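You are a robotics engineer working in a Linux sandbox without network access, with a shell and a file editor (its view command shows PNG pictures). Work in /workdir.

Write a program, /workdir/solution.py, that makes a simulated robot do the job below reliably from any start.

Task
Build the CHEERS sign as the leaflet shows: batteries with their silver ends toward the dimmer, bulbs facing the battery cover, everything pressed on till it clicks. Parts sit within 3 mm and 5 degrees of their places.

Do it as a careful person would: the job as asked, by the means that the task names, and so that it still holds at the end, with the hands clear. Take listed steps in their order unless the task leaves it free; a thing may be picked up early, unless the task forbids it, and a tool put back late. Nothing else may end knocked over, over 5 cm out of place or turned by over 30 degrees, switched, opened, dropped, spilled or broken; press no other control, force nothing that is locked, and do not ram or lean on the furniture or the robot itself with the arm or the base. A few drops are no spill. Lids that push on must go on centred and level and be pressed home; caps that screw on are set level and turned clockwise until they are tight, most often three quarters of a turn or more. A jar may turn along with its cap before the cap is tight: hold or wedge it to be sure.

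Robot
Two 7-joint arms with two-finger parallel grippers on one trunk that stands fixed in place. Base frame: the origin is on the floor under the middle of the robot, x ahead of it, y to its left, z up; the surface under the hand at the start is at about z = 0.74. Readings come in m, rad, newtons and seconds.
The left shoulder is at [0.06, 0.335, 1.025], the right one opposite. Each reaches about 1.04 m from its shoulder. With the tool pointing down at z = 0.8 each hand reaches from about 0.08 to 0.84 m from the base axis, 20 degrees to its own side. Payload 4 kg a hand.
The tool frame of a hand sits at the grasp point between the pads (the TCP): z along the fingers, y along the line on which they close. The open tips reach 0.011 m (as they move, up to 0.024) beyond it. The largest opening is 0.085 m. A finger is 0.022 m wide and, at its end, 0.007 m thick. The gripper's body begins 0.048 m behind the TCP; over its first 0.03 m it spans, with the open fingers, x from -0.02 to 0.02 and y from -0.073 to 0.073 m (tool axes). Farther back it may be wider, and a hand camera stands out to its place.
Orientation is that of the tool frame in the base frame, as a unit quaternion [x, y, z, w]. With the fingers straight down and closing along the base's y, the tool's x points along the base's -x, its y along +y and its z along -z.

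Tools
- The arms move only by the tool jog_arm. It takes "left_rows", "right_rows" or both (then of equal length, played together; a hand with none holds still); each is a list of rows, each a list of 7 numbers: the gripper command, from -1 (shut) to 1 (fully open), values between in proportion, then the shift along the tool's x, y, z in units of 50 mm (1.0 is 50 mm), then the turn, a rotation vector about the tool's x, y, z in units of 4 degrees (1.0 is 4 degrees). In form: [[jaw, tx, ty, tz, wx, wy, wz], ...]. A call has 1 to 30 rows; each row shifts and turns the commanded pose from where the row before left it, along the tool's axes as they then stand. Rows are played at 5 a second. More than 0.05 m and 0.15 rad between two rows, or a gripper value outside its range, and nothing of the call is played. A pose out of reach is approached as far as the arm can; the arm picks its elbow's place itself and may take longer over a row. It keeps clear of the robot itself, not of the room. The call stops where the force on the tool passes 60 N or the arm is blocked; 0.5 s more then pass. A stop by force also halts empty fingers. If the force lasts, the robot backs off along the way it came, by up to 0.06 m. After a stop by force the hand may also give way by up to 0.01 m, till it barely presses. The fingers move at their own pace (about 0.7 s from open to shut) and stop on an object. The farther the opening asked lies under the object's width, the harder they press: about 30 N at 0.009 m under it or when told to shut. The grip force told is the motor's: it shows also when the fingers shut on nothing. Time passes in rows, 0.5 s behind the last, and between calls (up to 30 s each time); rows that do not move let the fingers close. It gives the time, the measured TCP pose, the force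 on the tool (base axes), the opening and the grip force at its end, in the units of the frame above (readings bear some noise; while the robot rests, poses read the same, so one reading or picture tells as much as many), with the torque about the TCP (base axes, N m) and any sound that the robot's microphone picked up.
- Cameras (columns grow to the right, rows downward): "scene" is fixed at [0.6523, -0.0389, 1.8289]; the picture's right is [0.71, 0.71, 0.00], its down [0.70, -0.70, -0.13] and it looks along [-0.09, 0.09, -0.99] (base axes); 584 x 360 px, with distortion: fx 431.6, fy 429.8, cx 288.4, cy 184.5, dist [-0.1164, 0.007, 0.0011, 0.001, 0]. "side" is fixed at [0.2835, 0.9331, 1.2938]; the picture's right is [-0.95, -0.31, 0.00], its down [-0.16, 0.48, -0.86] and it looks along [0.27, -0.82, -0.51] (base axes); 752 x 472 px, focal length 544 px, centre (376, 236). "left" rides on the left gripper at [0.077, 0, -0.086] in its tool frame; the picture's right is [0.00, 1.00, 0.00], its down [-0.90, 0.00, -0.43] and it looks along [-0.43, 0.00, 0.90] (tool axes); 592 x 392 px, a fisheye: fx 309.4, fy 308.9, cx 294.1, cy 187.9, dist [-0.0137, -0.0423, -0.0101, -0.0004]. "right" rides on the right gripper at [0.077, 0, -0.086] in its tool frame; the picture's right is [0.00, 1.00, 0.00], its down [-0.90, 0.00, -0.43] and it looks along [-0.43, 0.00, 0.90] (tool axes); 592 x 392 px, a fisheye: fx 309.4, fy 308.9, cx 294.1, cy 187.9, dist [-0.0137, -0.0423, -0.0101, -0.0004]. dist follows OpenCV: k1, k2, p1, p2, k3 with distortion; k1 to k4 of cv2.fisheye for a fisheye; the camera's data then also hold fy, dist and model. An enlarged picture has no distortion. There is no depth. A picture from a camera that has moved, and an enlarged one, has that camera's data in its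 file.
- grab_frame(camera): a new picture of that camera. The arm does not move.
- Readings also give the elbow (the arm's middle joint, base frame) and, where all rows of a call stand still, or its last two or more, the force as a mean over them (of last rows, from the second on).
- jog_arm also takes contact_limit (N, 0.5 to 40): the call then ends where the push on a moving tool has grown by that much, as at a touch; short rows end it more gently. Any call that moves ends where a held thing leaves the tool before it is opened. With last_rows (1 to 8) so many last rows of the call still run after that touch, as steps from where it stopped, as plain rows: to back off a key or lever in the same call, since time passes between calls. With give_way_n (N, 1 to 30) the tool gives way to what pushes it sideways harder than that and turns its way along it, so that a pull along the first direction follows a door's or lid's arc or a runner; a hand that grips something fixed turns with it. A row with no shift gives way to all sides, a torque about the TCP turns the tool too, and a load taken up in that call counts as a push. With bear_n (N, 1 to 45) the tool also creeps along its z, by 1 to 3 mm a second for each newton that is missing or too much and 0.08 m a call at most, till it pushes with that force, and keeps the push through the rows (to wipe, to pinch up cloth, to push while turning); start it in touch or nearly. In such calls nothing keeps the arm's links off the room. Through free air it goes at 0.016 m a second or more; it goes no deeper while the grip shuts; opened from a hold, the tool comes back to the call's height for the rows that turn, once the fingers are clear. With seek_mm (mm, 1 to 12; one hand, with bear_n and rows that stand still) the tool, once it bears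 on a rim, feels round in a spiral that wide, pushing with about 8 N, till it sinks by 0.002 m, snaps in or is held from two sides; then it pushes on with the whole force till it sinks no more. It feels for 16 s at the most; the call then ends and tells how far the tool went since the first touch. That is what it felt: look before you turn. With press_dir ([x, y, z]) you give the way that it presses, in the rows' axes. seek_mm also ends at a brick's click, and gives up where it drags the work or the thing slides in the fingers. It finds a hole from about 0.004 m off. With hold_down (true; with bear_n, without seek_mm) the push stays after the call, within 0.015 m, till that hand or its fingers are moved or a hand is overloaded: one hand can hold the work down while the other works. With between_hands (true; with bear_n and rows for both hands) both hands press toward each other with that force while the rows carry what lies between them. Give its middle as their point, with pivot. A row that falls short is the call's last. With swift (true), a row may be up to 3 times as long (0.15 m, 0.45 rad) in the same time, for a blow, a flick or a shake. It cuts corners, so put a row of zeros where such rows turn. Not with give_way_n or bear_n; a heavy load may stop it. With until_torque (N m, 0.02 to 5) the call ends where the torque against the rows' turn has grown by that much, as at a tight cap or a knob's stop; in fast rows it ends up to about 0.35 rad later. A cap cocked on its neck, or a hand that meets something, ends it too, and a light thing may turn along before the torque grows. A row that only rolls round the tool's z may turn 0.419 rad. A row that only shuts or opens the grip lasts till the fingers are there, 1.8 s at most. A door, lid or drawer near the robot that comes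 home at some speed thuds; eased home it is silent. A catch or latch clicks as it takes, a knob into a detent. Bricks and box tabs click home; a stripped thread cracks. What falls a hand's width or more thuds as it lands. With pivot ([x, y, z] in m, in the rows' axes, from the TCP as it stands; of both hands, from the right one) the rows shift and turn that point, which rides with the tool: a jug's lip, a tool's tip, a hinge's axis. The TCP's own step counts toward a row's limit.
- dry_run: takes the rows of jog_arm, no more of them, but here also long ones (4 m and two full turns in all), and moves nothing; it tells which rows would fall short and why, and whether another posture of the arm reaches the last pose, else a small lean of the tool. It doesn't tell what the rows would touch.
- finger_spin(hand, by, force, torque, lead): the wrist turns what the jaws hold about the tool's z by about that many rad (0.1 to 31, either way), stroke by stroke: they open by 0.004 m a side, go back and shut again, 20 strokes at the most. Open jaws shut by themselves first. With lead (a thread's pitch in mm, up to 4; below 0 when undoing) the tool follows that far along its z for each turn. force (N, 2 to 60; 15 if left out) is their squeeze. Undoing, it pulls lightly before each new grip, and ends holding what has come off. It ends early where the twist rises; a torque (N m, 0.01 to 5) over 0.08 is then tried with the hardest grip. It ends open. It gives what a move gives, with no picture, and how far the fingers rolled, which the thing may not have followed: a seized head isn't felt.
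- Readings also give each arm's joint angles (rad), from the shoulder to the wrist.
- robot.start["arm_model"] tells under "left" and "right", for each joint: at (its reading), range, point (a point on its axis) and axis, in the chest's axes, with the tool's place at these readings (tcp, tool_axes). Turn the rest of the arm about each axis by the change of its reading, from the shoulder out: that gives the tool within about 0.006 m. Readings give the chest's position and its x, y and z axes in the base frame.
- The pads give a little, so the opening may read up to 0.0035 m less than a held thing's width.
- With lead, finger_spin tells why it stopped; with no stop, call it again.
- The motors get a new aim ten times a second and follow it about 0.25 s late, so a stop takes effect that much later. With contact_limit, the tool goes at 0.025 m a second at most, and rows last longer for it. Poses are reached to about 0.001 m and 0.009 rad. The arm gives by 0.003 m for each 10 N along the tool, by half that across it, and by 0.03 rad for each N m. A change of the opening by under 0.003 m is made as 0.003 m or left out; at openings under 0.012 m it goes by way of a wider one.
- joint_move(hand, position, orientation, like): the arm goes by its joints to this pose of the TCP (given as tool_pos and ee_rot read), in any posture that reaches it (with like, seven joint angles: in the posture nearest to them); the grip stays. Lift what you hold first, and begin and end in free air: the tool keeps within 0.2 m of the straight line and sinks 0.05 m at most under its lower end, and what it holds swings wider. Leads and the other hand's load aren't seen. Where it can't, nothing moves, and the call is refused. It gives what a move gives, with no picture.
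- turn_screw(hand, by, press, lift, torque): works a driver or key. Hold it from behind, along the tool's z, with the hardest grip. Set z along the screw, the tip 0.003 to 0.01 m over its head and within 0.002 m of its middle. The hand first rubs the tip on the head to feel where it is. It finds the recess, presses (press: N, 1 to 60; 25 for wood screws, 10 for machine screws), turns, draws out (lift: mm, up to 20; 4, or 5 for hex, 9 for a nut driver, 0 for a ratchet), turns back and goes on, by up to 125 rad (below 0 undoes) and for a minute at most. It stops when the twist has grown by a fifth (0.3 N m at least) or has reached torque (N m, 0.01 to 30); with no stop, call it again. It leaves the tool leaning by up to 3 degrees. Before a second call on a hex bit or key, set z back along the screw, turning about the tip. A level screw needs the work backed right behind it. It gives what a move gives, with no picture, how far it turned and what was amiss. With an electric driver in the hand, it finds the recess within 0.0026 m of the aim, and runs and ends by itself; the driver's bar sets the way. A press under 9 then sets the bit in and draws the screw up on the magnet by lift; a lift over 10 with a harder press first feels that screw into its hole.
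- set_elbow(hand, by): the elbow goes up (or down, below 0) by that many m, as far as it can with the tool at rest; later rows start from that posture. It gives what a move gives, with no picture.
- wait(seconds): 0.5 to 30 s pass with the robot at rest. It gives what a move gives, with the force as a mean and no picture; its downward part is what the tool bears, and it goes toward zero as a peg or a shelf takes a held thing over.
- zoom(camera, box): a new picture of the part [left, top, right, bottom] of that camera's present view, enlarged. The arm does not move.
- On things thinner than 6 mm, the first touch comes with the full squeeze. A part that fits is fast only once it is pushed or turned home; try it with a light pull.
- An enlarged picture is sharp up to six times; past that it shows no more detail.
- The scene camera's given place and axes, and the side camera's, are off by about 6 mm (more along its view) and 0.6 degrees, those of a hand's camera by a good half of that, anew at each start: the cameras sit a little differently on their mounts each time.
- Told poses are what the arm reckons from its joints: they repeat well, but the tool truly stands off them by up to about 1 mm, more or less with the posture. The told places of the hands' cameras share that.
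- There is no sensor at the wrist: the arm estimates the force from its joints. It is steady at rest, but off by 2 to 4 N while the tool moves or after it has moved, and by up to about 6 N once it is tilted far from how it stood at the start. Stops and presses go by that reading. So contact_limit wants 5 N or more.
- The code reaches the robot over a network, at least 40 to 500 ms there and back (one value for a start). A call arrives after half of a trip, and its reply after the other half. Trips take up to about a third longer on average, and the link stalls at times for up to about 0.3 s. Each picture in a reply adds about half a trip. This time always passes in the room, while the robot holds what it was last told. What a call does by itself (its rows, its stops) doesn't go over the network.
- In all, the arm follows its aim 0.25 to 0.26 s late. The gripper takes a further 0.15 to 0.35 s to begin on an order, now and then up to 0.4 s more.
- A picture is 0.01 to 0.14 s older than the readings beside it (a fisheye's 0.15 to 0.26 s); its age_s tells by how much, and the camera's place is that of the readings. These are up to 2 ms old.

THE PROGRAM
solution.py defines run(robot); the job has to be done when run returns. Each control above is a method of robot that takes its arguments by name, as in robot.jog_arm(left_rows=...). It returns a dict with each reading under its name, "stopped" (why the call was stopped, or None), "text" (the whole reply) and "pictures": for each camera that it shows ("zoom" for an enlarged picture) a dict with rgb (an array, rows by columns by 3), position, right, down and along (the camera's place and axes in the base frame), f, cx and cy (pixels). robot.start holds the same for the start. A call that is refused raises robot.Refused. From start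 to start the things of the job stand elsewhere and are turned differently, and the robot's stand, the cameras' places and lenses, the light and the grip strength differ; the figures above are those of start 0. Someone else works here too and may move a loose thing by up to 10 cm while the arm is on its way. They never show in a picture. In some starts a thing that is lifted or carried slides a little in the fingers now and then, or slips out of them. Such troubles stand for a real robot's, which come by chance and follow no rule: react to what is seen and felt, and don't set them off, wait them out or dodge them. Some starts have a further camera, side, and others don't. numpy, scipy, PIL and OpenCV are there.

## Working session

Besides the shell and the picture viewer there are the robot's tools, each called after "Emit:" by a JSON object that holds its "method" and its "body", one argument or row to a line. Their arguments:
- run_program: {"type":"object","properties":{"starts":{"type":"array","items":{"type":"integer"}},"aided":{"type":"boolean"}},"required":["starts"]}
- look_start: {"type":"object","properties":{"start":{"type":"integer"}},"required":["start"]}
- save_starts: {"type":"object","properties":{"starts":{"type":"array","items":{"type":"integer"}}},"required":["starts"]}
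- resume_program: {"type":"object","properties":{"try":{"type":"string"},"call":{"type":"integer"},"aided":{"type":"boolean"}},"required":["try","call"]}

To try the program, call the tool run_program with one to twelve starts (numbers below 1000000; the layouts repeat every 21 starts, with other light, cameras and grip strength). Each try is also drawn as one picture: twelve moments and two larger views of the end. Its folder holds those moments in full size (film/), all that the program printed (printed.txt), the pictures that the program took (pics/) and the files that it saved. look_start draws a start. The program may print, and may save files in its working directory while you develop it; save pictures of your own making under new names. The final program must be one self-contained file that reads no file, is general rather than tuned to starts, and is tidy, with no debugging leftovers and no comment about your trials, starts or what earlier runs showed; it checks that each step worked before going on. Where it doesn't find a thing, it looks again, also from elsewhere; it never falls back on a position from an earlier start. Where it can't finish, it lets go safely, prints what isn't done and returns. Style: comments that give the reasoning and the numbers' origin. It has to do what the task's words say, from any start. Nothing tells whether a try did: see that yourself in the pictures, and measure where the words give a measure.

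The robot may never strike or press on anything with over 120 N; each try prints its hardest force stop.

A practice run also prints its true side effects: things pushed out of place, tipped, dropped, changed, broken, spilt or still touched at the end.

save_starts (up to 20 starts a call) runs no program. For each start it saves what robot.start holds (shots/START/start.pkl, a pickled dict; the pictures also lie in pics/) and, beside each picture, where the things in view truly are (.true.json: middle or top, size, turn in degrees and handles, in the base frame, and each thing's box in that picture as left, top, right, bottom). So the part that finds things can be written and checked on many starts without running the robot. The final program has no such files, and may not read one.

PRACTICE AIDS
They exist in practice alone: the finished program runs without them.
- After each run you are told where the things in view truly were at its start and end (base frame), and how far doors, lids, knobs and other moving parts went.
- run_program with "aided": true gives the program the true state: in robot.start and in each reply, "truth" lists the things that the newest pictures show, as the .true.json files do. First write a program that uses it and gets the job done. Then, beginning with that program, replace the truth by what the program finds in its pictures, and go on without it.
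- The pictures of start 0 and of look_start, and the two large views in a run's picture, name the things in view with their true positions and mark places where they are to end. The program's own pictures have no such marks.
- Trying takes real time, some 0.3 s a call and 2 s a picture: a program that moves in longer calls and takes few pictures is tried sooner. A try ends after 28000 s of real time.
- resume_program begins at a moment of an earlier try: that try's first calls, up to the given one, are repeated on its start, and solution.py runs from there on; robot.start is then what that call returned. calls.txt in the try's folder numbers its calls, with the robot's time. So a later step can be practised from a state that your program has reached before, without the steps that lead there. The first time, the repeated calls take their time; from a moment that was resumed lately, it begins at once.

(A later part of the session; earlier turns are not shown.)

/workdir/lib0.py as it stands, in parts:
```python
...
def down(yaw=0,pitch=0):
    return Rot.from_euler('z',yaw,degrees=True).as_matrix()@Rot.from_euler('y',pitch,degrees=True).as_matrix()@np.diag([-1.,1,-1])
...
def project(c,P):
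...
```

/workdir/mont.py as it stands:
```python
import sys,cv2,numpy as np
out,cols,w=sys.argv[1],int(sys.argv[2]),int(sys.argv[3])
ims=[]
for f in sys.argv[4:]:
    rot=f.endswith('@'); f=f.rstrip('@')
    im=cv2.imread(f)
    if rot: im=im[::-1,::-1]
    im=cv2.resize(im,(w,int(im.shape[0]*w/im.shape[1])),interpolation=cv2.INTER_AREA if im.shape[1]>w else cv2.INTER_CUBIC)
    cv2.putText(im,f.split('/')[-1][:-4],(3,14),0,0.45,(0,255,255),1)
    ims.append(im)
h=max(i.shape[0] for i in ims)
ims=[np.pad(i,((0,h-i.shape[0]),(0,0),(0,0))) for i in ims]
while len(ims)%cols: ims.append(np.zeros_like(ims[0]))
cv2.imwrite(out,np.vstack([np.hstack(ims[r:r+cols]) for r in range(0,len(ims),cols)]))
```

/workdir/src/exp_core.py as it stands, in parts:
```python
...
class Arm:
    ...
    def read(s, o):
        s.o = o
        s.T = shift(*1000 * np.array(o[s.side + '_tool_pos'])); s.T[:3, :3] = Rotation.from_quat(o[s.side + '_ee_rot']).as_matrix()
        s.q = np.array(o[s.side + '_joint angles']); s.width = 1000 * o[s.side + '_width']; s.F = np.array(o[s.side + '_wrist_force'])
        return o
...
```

```bash
cd /workdir; grep -v "^jm dev" runs/006_start0/printed.txt | grep -A4 -B1 -E "\| |grip 0|REFUSED|NO IK" | grep -E "seek|after|\| |grip|T |REF|NO|stopped" | cut -c1-260 | head -70; R=runs/006_start0; python3 mont.py v/a.png 5 370 $R/preb0.png $R/postb0.png $R/preb1.png $R/postb1.png $R/postb2.png $R/prec.png $R/postc.png $R/prek.png $R/postk.png $R/held.png $R/stand.png $R/heldS.png $R/pres.png $R/posts.png $R/front.png@
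```

```text
grip 0 14.0 30.3 [1.1 1.9 3.2]
jog [531.2 249.2 794.8] err [ 0.1 -0.2  6.6] [-0.16 -0.   -0.  ] [-0.5  2.6  0.6] w 14.0 stopped in row 7 (left hand): the force on the tool changed by as much as was asked; the commanded pose now lies on the row's line, as far along as the tool got None
   | time_s: 34.9 / stopped in row 7 (left hand): the force on the tool changed by as much as was asked; the commanded pose now lies on the row's line, as far along as the tool got
   seek err [-0.2 -0.2 -1.3] [-0.08 -0.08 -0.16] [1.3 1.2 1.4] 14.0
   | time_s: 38.1 / the left tool went since the first touch: [-0.0002, -0.0001, -0.0057] / heard: snap / stopped in row 10 (left hand): it sank and bears again, or is held from two sides; the commanded pose is now the measured one
   after err [-0.2 -0.2 -1.3] [-0.   -0.16 -0.16] [0.9 1.1 2. ] 14.0
grip 22 22.4 0.1 [0.  0.8 0.5]
grip 0 14.0 29.2 [0.3 2.6 1.5]
jog [531.2 191.2 794.8] err [-0.1 -0.4 14.9] [ 0.08 -0.24 -0.16] [-0.5  2.6  0.6] w 14.0 stopped in row 3 (left hand): the force on the tool changed by as much as was asked; the commanded pose now lies on the row's line, as far along as the tool got None
   | time_s: 71.5 / stopped in row 3 (left hand): the force on the tool changed by as much as was asked; the commanded pose now lies on the row's line, as far along as the tool got
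   seek err [-1.2 -0.2  2.8] [-1.3  -0.49 -0.65] [0.5 1.6 1.4] 13.6
   | time_s: 77.0 / the left tool went since the first touch: [-0.0017, 0.0002, -0.0107] / stopped in row 10 (left hand): it sank and bears again, or is held from two sides; the commanded pose is now the measured one
   after err [-1.  -0.2  2.8] [-1.3  -0.65 -0.65] [0.1 2.3 0.7] 13.6
grip 22 22.4 0.0 [-0.2  2.1  0.5]
jog [633.2  58.2 765.8] err [1.  0.2 4.1] [-0.09 -0.06 -0.03] [1.5 1.  2.5] w 26.200000000000003 stopped in row 4 (left hand): the force on the tool changed by as much as was asked; the commanded pose now lies on the row's line, as far along as the tool got No
grip 0 14.0 30.1 [-0.6  2.7  0.7]
jog [531.2 133.2 794.8] err [0.1 0.5 8.4] [-0.   -0.16 -0.  ] [ 2.5  0.5 -0.2] w 14.0 stopped in row 7 (left hand): the force on the tool changed by as much as was asked; the commanded pose now lies on the row's line, as far along as the tool got None
   | time_s: 96.8 / stopped in row 7 (left hand): the force on the tool changed by as much as was asked; the commanded pose now lies on the row's line, as far along as the tool got
   seek err [-0.1  0.5  3.6] [0.08 0.08 0.16] [-1.3  2.5  1.4] 14.0
   | time_s: 99.5 / the left tool went since the first touch: [0.0, 0.0, -0.0028] / heard: snap / stopped in row 10 (left hand): it sank and bears again, or is held from two sides; the commanded pose is now the measured one
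   after err [-0.1  0.5  3.6] [0.08 0.08 0.16] [-1.6  2.5  2.1] 14.0
grip 22 21.7 0.1 [-0.7  2.7  0.8]
   T battery [0.531, 0.135, 0.777] -90.0 1 [0.77, 0.784]
NO IK [729.2         30.25       859.36300198]
grip 0 0.0 24.3 [0.8 0.8 1.2]
jog [531.2 191.2 794.4] err [-0.1  0.1 24.1] [-0.05 -0.   -0.  ] [-0.2  3.6  1. ] w 0.0 stopped in row 3 (left hand): the force on the tool changed by as much as was asked; the commanded pose now lies on the row's line, as far along as the tool got None
   | time_s: 121.3 / stopped in row 3 (left hand): the force on the tool changed by as much as was asked; the commanded pose now lies on the row's line, as far along as the tool got
   seek err [ 4.9 -0.4 23. ] [ 0.19 -0.09  0.16] [ 0.6  5.5 11.7] 0.0
   | time_s: 138.6 / the left tool went since the first touch: [0.0046, -0.0003, -0.0001]
   after err [ 4.9 -0.4 23. ] [ 0.19 -0.09  0.16] [ 0.4  5.3 11.7] 0.0
grip 45 45.1 0.0 [0.6 2.8 0.7]
   T battery cover [0.729, 0.032, 0.751] 100.0 0 [0.74, 0.763]
grip 0 22.4 29.6 [0.3 2.1 1.7]
   | time_s: 157.2
   seek err [-4.   1.2  0.5] [-1.05 -1.22  0.32] [0.2 0.6 1.2] 22.4
   | time_s: 164.5 / the left tool went since the first touch: [-0.0041, 0.0011, -0.0015] / heard: snap / stopped in row 10 (left hand): it sank and bears again, or is held from two sides; the commanded pose is now the measured one
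   after err [-4.   1.2  0.5] [-1.05 -1.22  0.32] [-0.1  0.5  1.6] 22.4
grip 36 35.7 0.0 [-0.8  0.8  2.1]
   T dimmer knob [0.528, 0.021, 0.775] 168.0 0 [0.766, 0.784]
grip 0 47.300000000000004 29.8 [-1.4  0.3 -0.7]
REFUSED dev 81 sink 70 it found no way there; nothing moved
jog [380.  133.9 760.3] err [-0.1 -0.4  2.7] [-0.01  0.33  0.1 ] [ 1.4  1.4 -2.1] w 47.300000000000004 stopped in row 4 (left hand): the force on the tool changed by as much as was asked; the commanded pose now lies on the row's line, as far along as the tool 
   | time_s: 187.4 / stopped in row 4 (left hand): the force on the tool changed by as much as was asked; the commanded pose now lies on the row's line, as far along as the tool got
grip 62 62.300000000000004 0.1 [ 1.1  1.3 -2.8]
   T s letter [0.38, 0.118, 0.778] 1.0 0 [0.74, 0.816]
grip 0 17.5 30.5 [-0.6  1.5  1.1]
jog [582.2  13.2 837.2] err [-0.1 -0.1 10.4] [ 0.16 -0.   -0.32] [ 1.8  1.6 -0.3] w 17.5 stopped in row 6 (left hand): the force on the tool changed by as much as was asked; the commanded pose now lies on the row's line, as far along as the tool got None
   | time_s: 223.1 / stopped in row 6 (left hand): the force on the tool changed by as much as was asked; the commanded pose now lies on the row's line, as far along as the tool got
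   seek err [-4.3  1.2 -0.3] [-0.08  0.24 -0.32] [0.1 0.8 2.2] 17.5
   | time_s: 228.4 / the left tool went since the first touch: [-0.005, 0.0012, -0.0099] / heard: snap / stopped in row 10 (left hand): it sank and bears again, or is held from two sides; the commanded pose is now the measured one
   after err [-4.3  1.2 -0.3] [-0.08  0.24 -0.32] [0.1 1.1 1.8] 17.5
grip 36 36.0 0.0 [0.6 1.3 1.9]
   T s letter [0.579, 0.015, 0.804] -90.0 0 [0.766, 0.842]
```

View /workdir/v/a.png

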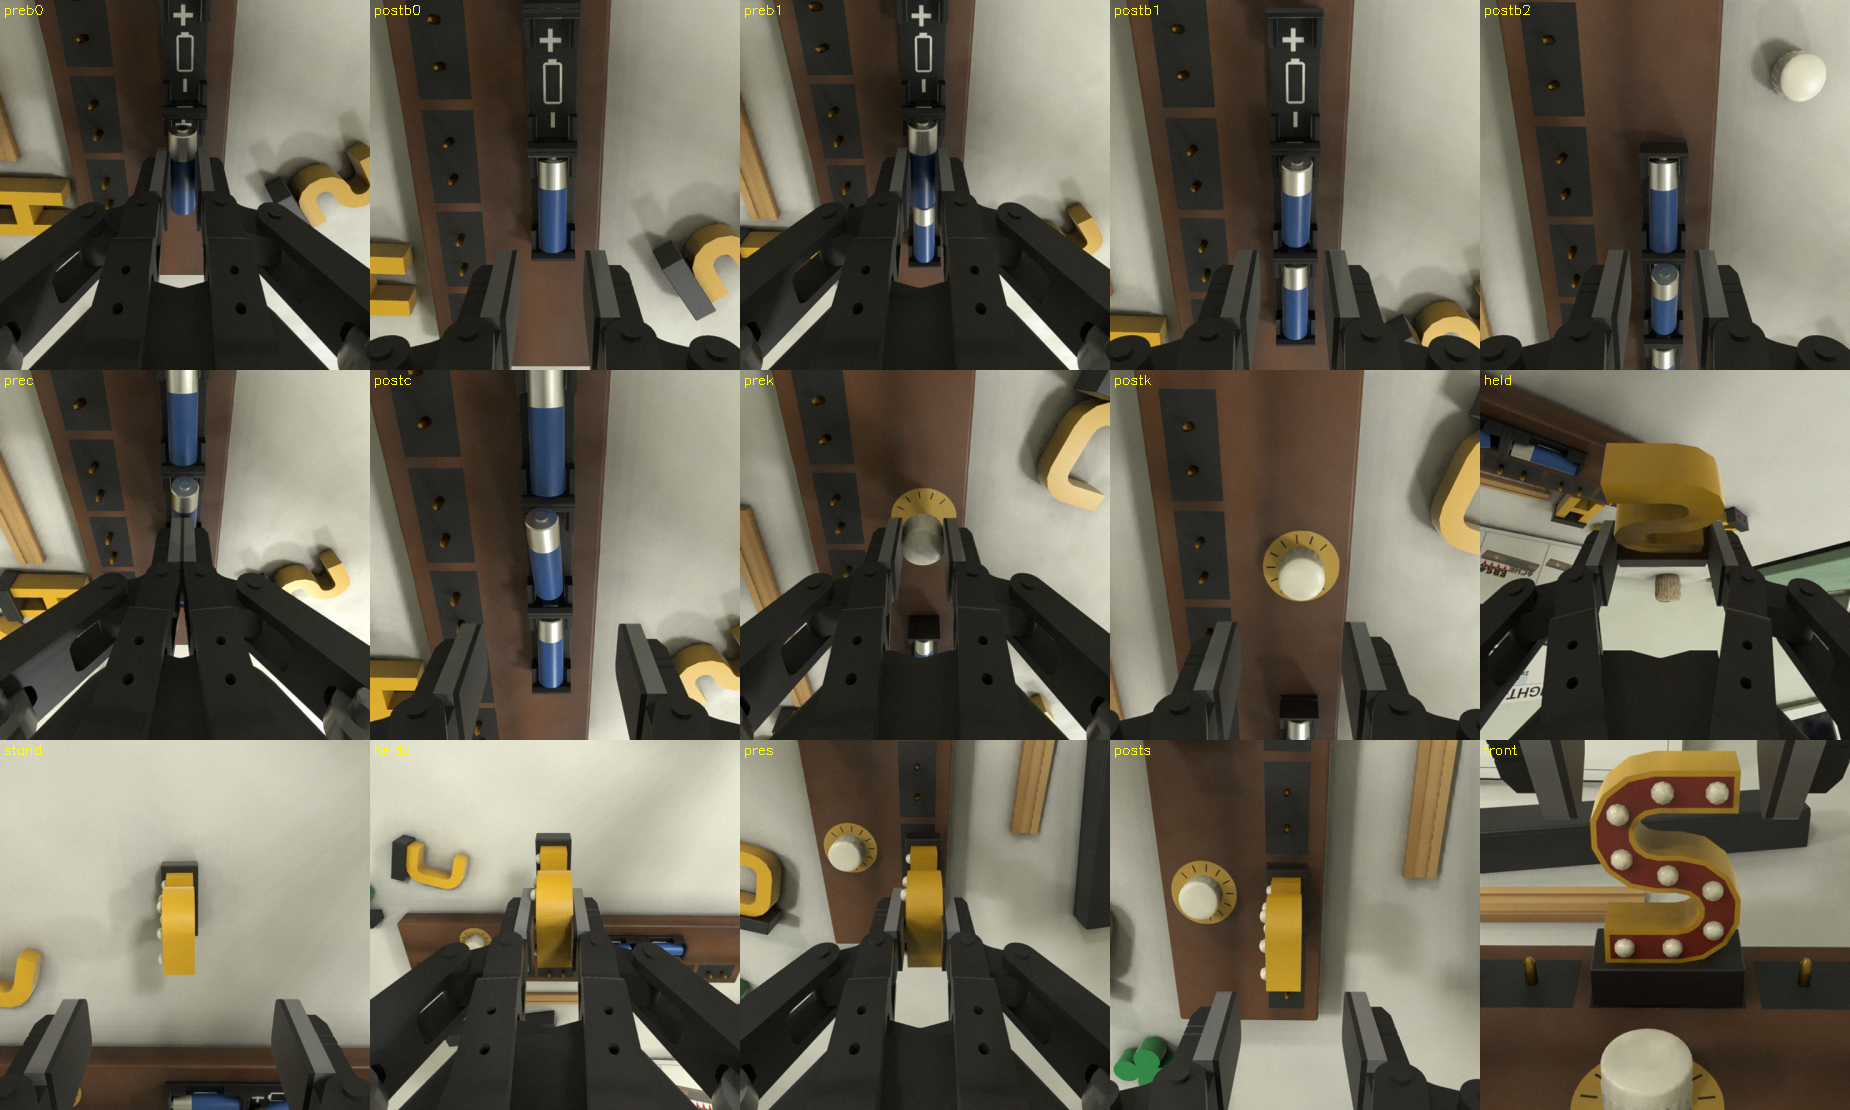

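```bash
cd /workdir; cat > src/p1_geometry.py <<'EOF'
import itertools
from dataclasses import dataclass, field

import cv2
import numpy as np
from scipy.ndimage import gaussian_filter1d
from scipy.spatial.transform import Rotation

# ----------------------------------------------------------------------------------------
# Poses. Lengths are in mm throughout; a pose is a 4 x 4 matrix.
# ----------------------------------------------------------------------------------------

TABLE_Z = 740.0   # from the task; heights that matter are measured again in the pictures
inv = np.linalg.inv


def shift(x=0.0, y=0.0, z=0.0):
    pose = np.eye(4)
    pose[:3, 3] = x, y, z
    return pose


def turn(axis, degrees):
    pose = np.eye(4)
    pose[:3, :3] = spin("xyz".index(axis), np.radians(degrees))
    return pose


def spin(axis, angle):
    """Rotation matrices about one coordinate axis, for an array of angles in rad."""
    i, j = (axis + 1) % 3, (axis + 2) % 3
    matrix = np.zeros(np.shape(angle) + (3, 3))
    matrix[..., axis, axis] = 1
    matrix[..., i, i] = matrix[..., j, j] = np.cos(angle)
    matrix[..., j, i] = np.sin(angle)
    matrix[..., i, j] = -np.sin(angle)
    return matrix


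def twist(step):
    """The pose for three shifts in mm and a rotation vector in degrees."""
    pose = shift(*step[:3])
    pose[:3, :3] = Rotation.from_rotvec(step[3:], degrees=True).as_matrix()
    return pose


def untwist(pose):
    return np.r_[pose[:3, 3], Rotation.from_matrix(pose[:3, :3]).as_rotvec(degrees=True)]


def carry(pose, points):
    """Points moved by one pose, or by each of a stack of poses."""
    return points @ np.swapaxes(pose[..., :3, :3], -1, -2) + pose[..., None, :3, 3]


def raised(pose, height):
    return shift(z=height) @ pose


def norm(vectors):
    return np.linalg.norm(vectors, axis=-1)


def tilt(pose):
    """Degrees between a tool's fingers and straight down."""
    return np.degrees(np.arccos(np.clip(-pose[..., 2, 2], -1, 1)))


DOWN = turn("y", 180)   # fingers straight down, closing along y, camera on the -x side
EOF
cat > src/p2_shapes.py <<'EOF'


# ----------------------------------------------------------------------------------------
# The kit. Every shape is a list of convex solids (colour, corner points); the sizes were
# measured in calibrated close-ups. A thing's x is its length, its z is up when it is fitted.
# ----------------------------------------------------------------------------------------

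TABLE, YELLOW, GREEN, BLUE, BLACK, BROWN, CREAM, SILVER, TAN, BRASS, WHITE, HIDDEN = range(12)


def block(xs, ys, zs):
    return np.array(list(itertools.product(xs, ys, zs)), float)


def bevelled(xs, ys, zs, bevel):
    inner = [(low + bevel, high - bevel) for low, high in (xs, ys, zs)]
    return np.vstack([block(xs, *inner[1:]), block(inner[0], ys, inner[2]), block(*inner[:2], zs)])


def arc(x, y, radius, first, last, steps):
    angles = np.radians(np.linspace(first, last, steps + 1))
    return list(zip(x + radius * np.cos(angles), y + radius * np.sin(angles)))


def prism(outline, axis, ends):
    return np.vstack([np.insert(np.array(outline, float), axis, end, axis=1) for end in ends])


def rod(axis, middle, radius, ends, steps=24):
    return prism(arc(*middle, radius, 0, 360, steps)[1:], axis, ends)


def strokes(*paths):
    """A letter's body: mitred strokes, 12 wide and 18 deep, along paths of (x, z)."""
    solids = []
    for path in map(np.array, paths):
        along = np.diff(path, axis=0) / norm(np.diff(path, axis=0))[:, None]
        across = np.vstack([along[0], along, along[-1]]) @ [[0, 1], [-1, 0]]
        mitre = across[:-1] + across[1:]
        mitre *= 12 / norm(mitre)[:, None] ** 2
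        for i in range(len(path) - 1):
            quad = np.vstack([path[i:i + 2] + mitre[i:i + 2], path[i:i + 2] - mitre[i:i + 2]])
            solids.append((YELLOW, prism(quad, 1, (-9, 9))))
    return solids


FOOT = [(BLACK, bevelled((-23.5, 23.5), (-11.5, 11.5), (0, 14), 0.3))]

# The bulbs are on a figure's -y face.
FIGURES = {
    "C": strokes([(19, 70), *arc(-2, 56, 14, 90, 180, 3), *arc(-2, 34, 14, 180, 270, 3), (19, 20)]),
    "H": strokes([(-16, 14), (-16, 76)], [(16, 14), (16, 76)], [(-16, 45), (16, 45)]),
    "E": strokes([(19, 70), (-16, 70), (-16, 20), (19, 20)], [(-16, 45), (13, 45)]),
    "R": strokes([(-16, 14), (-16, 70), *arc(2, 57, 13, 90, -90, 5), (-16, 44)],
                 [(2, 44), (16, 22), (16, 14)]),
    "S": strokes([(19, 70), *arc(-3, 57.5, 12.5, 90, 270, 5), *arc(3, 32.5, 12.5, 90, -90, 5),
                  (-19, 20)]),
    "shamrock": [(GREEN, block((-4.5, 4.5), (-9, 9), (14, 54))),
                 (GREEN, block((-7, 7), (-9, 9), (42, 55))),
                 *[(GREEN, rod(1, leaf, 10.4, (-9, 9), 16))
                   for leaf in ((-12, 44.5), (12, 44.5), (0, 62.5))]],
}

# The base: x runs toward the dimmer, y from the battery holders to the figures' sockets.
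BASE_TOP = 26.0
SOCKETS = [(54 * (i - 3.5), 27) for i in range(8)]
HOLDERS = [(-43 + 58 * i, -24) for i in (-1, 0, 1)]
DIMMER = (130, -24)


def base_solids():
    solids = [(BROWN, bevelled((-225, 225), (-50, 50), (0, BASE_TOP), 1.0)),
              (BRASS, rod(2, DIMMER, 20.1, (26, 26.05), 48)),
              (SILVER, rod(2, DIMMER, 3, (26, 37), 12))]
    for x, y in SOCKETS:
        solids.append((BLACK, block((x - 24.5, x + 24.5), (y - 12.5, y + 12.5), (26, 26.05))))
        solids += [(HIDDEN, rod(2, (x + side, y), 2.3, (26, 36), 6)) for side in (-9.5, 9.5)]
    for x, y in HOLDERS:
        solids.append((BLACK, block((x - 29, x + 29), (y - 11.5, y + 11.5), (26, 30))))
        solids.append((HIDDEN, block((x - 22, x + 23), (y - 5, y + 6), (30, 30.1))))
        for end in (-1, 1):
            solids.append((BLACK, block((x + 26 * end, x + 29 * end), (y - 11.5, y + 11.5), (30, 45))))
            solids += [(BLACK, block((x + 14 * end, x + 26 * end), (y + 7.5 * side, y + 11 * side), (30, 41)))
                       for side in (-1, 1)]
    return solids


SHAPES = {
    **{name: FOOT + body for name, body in FIGURES.items()},
    "battery": [(BLUE, rod(0, (0, 0), 7, (-25, 11))), (SILVER, rod(0, (0, 0), 7, (11, 24)))],
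    "cover": [(BLACK, bevelled((-92, 92), (-15.5, 15.5), (0, 23), 0.4))],
    "knob": [(CREAM, rod(2, (0, 0), 11.3, (0, 17.5)))],
    "base": base_solids(),
    "rest": [(TAN, block((-125, 125), (-10.5, 10.5), (0, 6)))],
}
EOF
cat > stats.py <<'EOF'
exec(open('src/p1_geometry.py').read()+open('src/p2_shapes.py').read())
import pickle,json
from lib0 import project
NAME={'battery':'battery','battery cover':'cover','dimmer knob':'knob','shamrock':'shamrock','sign base':'base','cell rest':'rest'}
def tpose(t):
    n=NAME.get(t['name']) or t['name'][0].upper()
    T=shift(*np.array(t['centre'])*1000)@turn('z',t['yaw'])
    if n in FIGURES and t['tilt']>45: T=T@turn('x',t['tilt'])
    if n!='battery': T=T@shift(z=-t['size'][2]*500)
    return n,T
if __name__=='__main__':
  np.set_printoptions(precision=2,suppress=True,linewidth=150)
  res={}
  for i in range(20):
    s=pickle.load(open(f'shots/{i}/start.pkl','rb'))
    for cam in('left','right'):
        c=s['pictures'][cam]; rgb=c['rgb'].astype(np.float32)
        px=rgb.reshape(-1,3); l=px.mean(1); ok=(px.max(1)-px.min(1))<0.3*px.max(1)
        hi=np.percentile(l[ok],90); w=np.median(px[ok&(l>0.75*hi)],0)
        lab=np.zeros(rgb.shape[:2],np.uint8)
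        for t in sorted(json.load(open(f'shots/{i}/pics/000_{cam}.true.json'))['things'],key=lambda t:t['name']!='sign base'):
            if t['name']=='leaflet': continue
            n,T=tpose(t)
            for col,V in SHAPES[n]:
                cv2.fillConvexPoly(lab,cv2.convexHull(project(c,carry(T,V)/1000).round().astype(np.int32)),col)
        lab[232:]=0; lab[:,:90]=0; lab[:,500:]=0
        res.setdefault('w',[]).append(w)
        for col in range(1,10):
            m=cv2.erode((lab==col).astype(np.uint8),np.ones((5,5)))>0
            if m.sum()>12: res.setdefault(col,[]).append(np.median(rgb[m]/w,0))
  for k,v in res.items():
    v=np.array(v); print(k,len(v),'med',np.median(v,0),'lo',np.percentile(v,5,0),'hi',np.percentile(v,95,0),' g/r',np.percentile(v[:,1]/v[:,0],[3,50,97]),' b/g',np.percentile(v[:,2]/v[:,1],[3,50,97]))
EOF
python3 stats.py
```

```text
w 40 med [184.5 177.5 160. ] lo [164.   158.   135.95] hi [214.25 201.2  181.25]  g/r [0.91 0.96 1.  ]  b/g [0.86 0.9  0.93]
1 37 med [1.03 0.82 0.27] lo [0.9  0.71 0.23] hi [1.08 0.87 0.33]  g/r [0.78 0.8  0.81]  b/g [0.3  0.34 0.41]
2 26 med [0.26 0.67 0.39] lo [0.24 0.53 0.34] hi [0.34 0.73 0.47]  g/r [1.91 2.54 2.69]  b/g [0.57 0.59 0.67]
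3 24 med [0.29 0.41 0.68] lo [0.24 0.34 0.58] hi [0.56 0.67 0.91]  g/r [1.05 1.4  1.59]  b/g [1.18 1.62 1.75]
4 39 med [0.22 0.22 0.21] lo [0.19 0.18 0.18] hi [0.27 0.27 0.27]  g/r [0.92 0.99 1.02]  b/g [0.95 0.99 1.02]
5 38 med [0.43 0.31 0.24] lo [0.37 0.27 0.21] hi [0.5  0.36 0.28]  g/r [0.72 0.73 0.74]  b/g [0.76 0.78 0.8 ]
6 11 med [1.15 1.14 1.11] lo [0.86 0.85 0.79] hi [1.24 1.23 1.2 ]  g/r [0.98 0.98 0.99]  b/g [0.92 0.97 0.98]
7 22 med [0.76 0.76 0.76] lo [0.69 0.69 0.66] hi [0.99 0.99 1.  ]  g/r [0.98 1.01 1.02]  b/g [0.94 0.99 1.07]
9 35 med [0.91 0.75 0.38] lo [0.84 0.69 0.35] hi [0.98 0.81 0.42]  g/r [0.82 0.83 0.83]  b/g [0.49 0.5  0.52]
8 13 med [0.85 0.68 0.46] lo [0.73 0.59 0.4 ] hi [0.92 0.74 0.5 ]  g/r [0.79 0.8  0.82]  b/g [0.67 0.68 0.74]
```

```bash
cd /workdir; ls; ls src runs; cat src/p1_geometry.py; cat src/p2_shapes.py
```

```text
ba.py
cal0_left.npy
grid.py
lib0.py
mont.py
ortho.py
pics
runs
shots
solution.py
src
start0
stats.py
truth.py
v
runs:
002_start0
003_start0
004_start0
005_start0
006_start0

src:
exp_core.py
p1_geometry.py
p2_shapes.py
import itertools
from dataclasses import dataclass, field

import cv2
import numpy as np
from scipy.ndimage import gaussian_filter1d
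from scipy.spatial.transform import Rotation

# ----------------------------------------------------------------------------------------
# Poses. Lengths are in mm throughout; a pose is a 4 x 4 matrix.
# ----------------------------------------------------------------------------------------

TABLE_Z = 740.0   # from the task; heights that matter are measured again in the pictures
inv = np.linalg.inv


def shift(x=0.0, y=0.0, z=0.0):
    pose = np.eye(4)
    pose[:3, 3] = x, y, z
    return pose


def turn(axis, degrees):
    pose = np.eye(4)
    pose[:3, :3] = spin("xyz".index(axis), np.radians(degrees))
    return pose


def spin(axis, angle):
    """Rotation matrices about one coordinate axis, for an array of angles in rad."""
    i, j = (axis + 1) % 3, (axis + 2) % 3
    matrix = np.zeros(np.shape(angle) + (3, 3))
    matrix[..., axis, axis] = 1
    matrix[..., i, i] = matrix[..., j, j] = np.cos(angle)
    matrix[..., j, i] = np.sin(angle)
    matrix[..., i, j] = -np.sin(angle)
    return matrix


def twist(step):
    """The pose for three shifts in mm and a rotation vector in degrees."""
    pose = shift(*step[:3])
    pose[:3, :3] = Rotation.from_rotvec(step[3:], degrees=True).as_matrix()
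    return pose


def untwist(pose):
    return np.r_[pose[:3, 3], Rotation.from_matrix(pose[:3, :3]).as_rotvec(degrees=True)]


def carry(pose, points):
    """Points moved by one pose, or by each of a stack of poses."""
    return points @ np.swapaxes(pose[..., :3, :3], -1, -2) + pose[..., None, :3, 3]


def raised(pose, height):
    return shift(z=height) @ pose


def norm(vectors):
    return np.linalg.norm(vectors, axis=-1)


def tilt(pose):
    """Degrees between a tool's fingers and straight down."""
    return np.degrees(np.arccos(np.clip(-pose[..., 2, 2], -1, 1)))


DOWN = turn("y", 180)   # fingers straight down, closing along y, camera on the -x side


# ----------------------------------------------------------------------------------------
# The kit. Every shape is a list of convex solids (colour, corner points); the sizes were
# measured in calibrated close-ups. A thing's x is its length, its z is up when it is fitted.
# ----------------------------------------------------------------------------------------

TABLE, YELLOW, GREEN, BLUE, BLACK, BROWN, CREAM, SILVER, TAN, BRASS, WHITE, HIDDEN = range(12)


def block(xs, ys, zs):
    return np.array(list(itertools.product(xs, ys, zs)), float)


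def bevelled(xs, ys, zs, bevel):
    inner = [(low + bevel, high - bevel) for low, high in (xs, ys, zs)]
    return np.vstack([block(xs, *inner[1:]), block(inner[0], ys, inner[2]), block(*inner[:2], zs)])


def arc(x, y, radius, first, last, steps):
    angles = np.radians(np.linspace(first, last, steps + 1))
    return list(zip(x + radius * np.cos(angles), y + radius * np.sin(angles)))


def prism(outline, axis, ends):
    return np.vstack([np.insert(np.array(outline, float), axis, end, axis=1) for end in ends])


def rod(axis, middle, radius, ends, steps=24):
    return prism(arc(*middle, radius, 0, 360, steps)[1:], axis, ends)


def strokes(*paths):
    """A letter's body: mitred strokes, 12 wide and 18 deep, along paths of (x, z)."""
    solids = []
    for path in map(np.array, paths):
        along = np.diff(path, axis=0) / norm(np.diff(path, axis=0))[:, None]
        across = np.vstack([along[0], along, along[-1]]) @ [[0, 1], [-1, 0]]
        mitre = across[:-1] + across[1:]
        mitre *= 12 / norm(mitre)[:, None] ** 2
        for i in range(len(path) - 1):
            quad = np.vstack([path[i:i + 2] + mitre[i:i + 2], path[i:i + 2] - mitre[i:i + 2]])
            solids.append((YELLOW, prism(quad, 1, (-9, 9))))
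    return solids


FOOT = [(BLACK, bevelled((-23.5, 23.5), (-11.5, 11.5), (0, 14), 0.3))]

# The bulbs are on a figure's -y face.
FIGURES = {
    "C": strokes([(19, 70), *arc(-2, 56, 14, 90, 180, 3), *arc(-2, 34, 14, 180, 270, 3), (19, 20)]),
    "H": strokes([(-16, 14), (-16, 76)], [(16, 14), (16, 76)], [(-16, 45), (16, 45)]),
    "E": strokes([(19, 70), (-16, 70), (-16, 20), (19, 20)], [(-16, 45), (13, 45)]),
    "R": strokes([(-16, 14), (-16, 70), *arc(2, 57, 13, 90, -90, 5), (-16, 44)],
                 [(2, 44), (16, 22), (16, 14)]),
    "S": strokes([(19, 70), *arc(-3, 57.5, 12.5, 90, 270, 5), *arc(3, 32.5, 12.5, 90, -90, 5),
                  (-19, 20)]),
    "shamrock": [(GREEN, block((-4.5, 4.5), (-9, 9), (14, 54))),
                 (GREEN, block((-7, 7), (-9, 9), (42, 55))),
                 *[(GREEN, rod(1, leaf, 10.4, (-9, 9), 16))
                   for leaf in ((-12, 44.5), (12, 44.5), (0, 62.5))]],
}

# The base: x runs toward the dimmer, y from the battery holders to the figures' sockets.
BASE_TOP = 26.0
SOCKETS = [(54 * (i - 3.5), 27) for i in range(8)]
HOLDERS = [(-43 + 58 * i, -24) for i in (-1, 0, 1)]
DIMMER = (130, -24)


def base_solids():
    solids = [(BROWN, bevelled((-225, 225), (-50, 50), (0, BASE_TOP), 1.0)),
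              (BRASS, rod(2, DIMMER, 20.1, (26, 26.05), 48)),
              (SILVER, rod(2, DIMMER, 3, (26, 37), 12))]
    for x, y in SOCKETS:
        solids.append((BLACK, block((x - 24.5, x + 24.5), (y - 12.5, y + 12.5), (26, 26.05))))
        solids += [(HIDDEN, rod(2, (x + side, y), 2.3, (26, 36), 6)) for side in (-9.5, 9.5)]
    for x, y in HOLDERS:
        solids.append((BLACK, block((x - 29, x + 29), (y - 11.5, y + 11.5), (26, 30))))
        solids.append((HIDDEN, block((x - 22, x + 23), (y - 5, y + 6), (30, 30.1))))
        for end in (-1, 1):
            solids.append((BLACK, block((x + 26 * end, x + 29 * end), (y - 11.5, y + 11.5), (30, 45))))
            solids += [(BLACK, block((x + 14 * end, x + 26 * end), (y + 7.5 * side, y + 11 * side), (30, 41)))
                       for side in (-1, 1)]
    return solids


SHAPES = {
    **{name: FOOT + body for name, body in FIGURES.items()},
    "battery": [(BLUE, rod(0, (0, 0), 7, (-25, 11))), (SILVER, rod(0, (0, 0), 7, (11, 24)))],
    "cover": [(BLACK, bevelled((-92, 92), (-15.5, 15.5), (0, 23), 0.4))],
    "knob": [(CREAM, rod(2, (0, 0), 11.3, (0, 17.5)))],
    "base": base_solids(),
    "rest": [(TAN, block((-125, 125), (-10.5, 10.5), (0, 6)))],
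}
```

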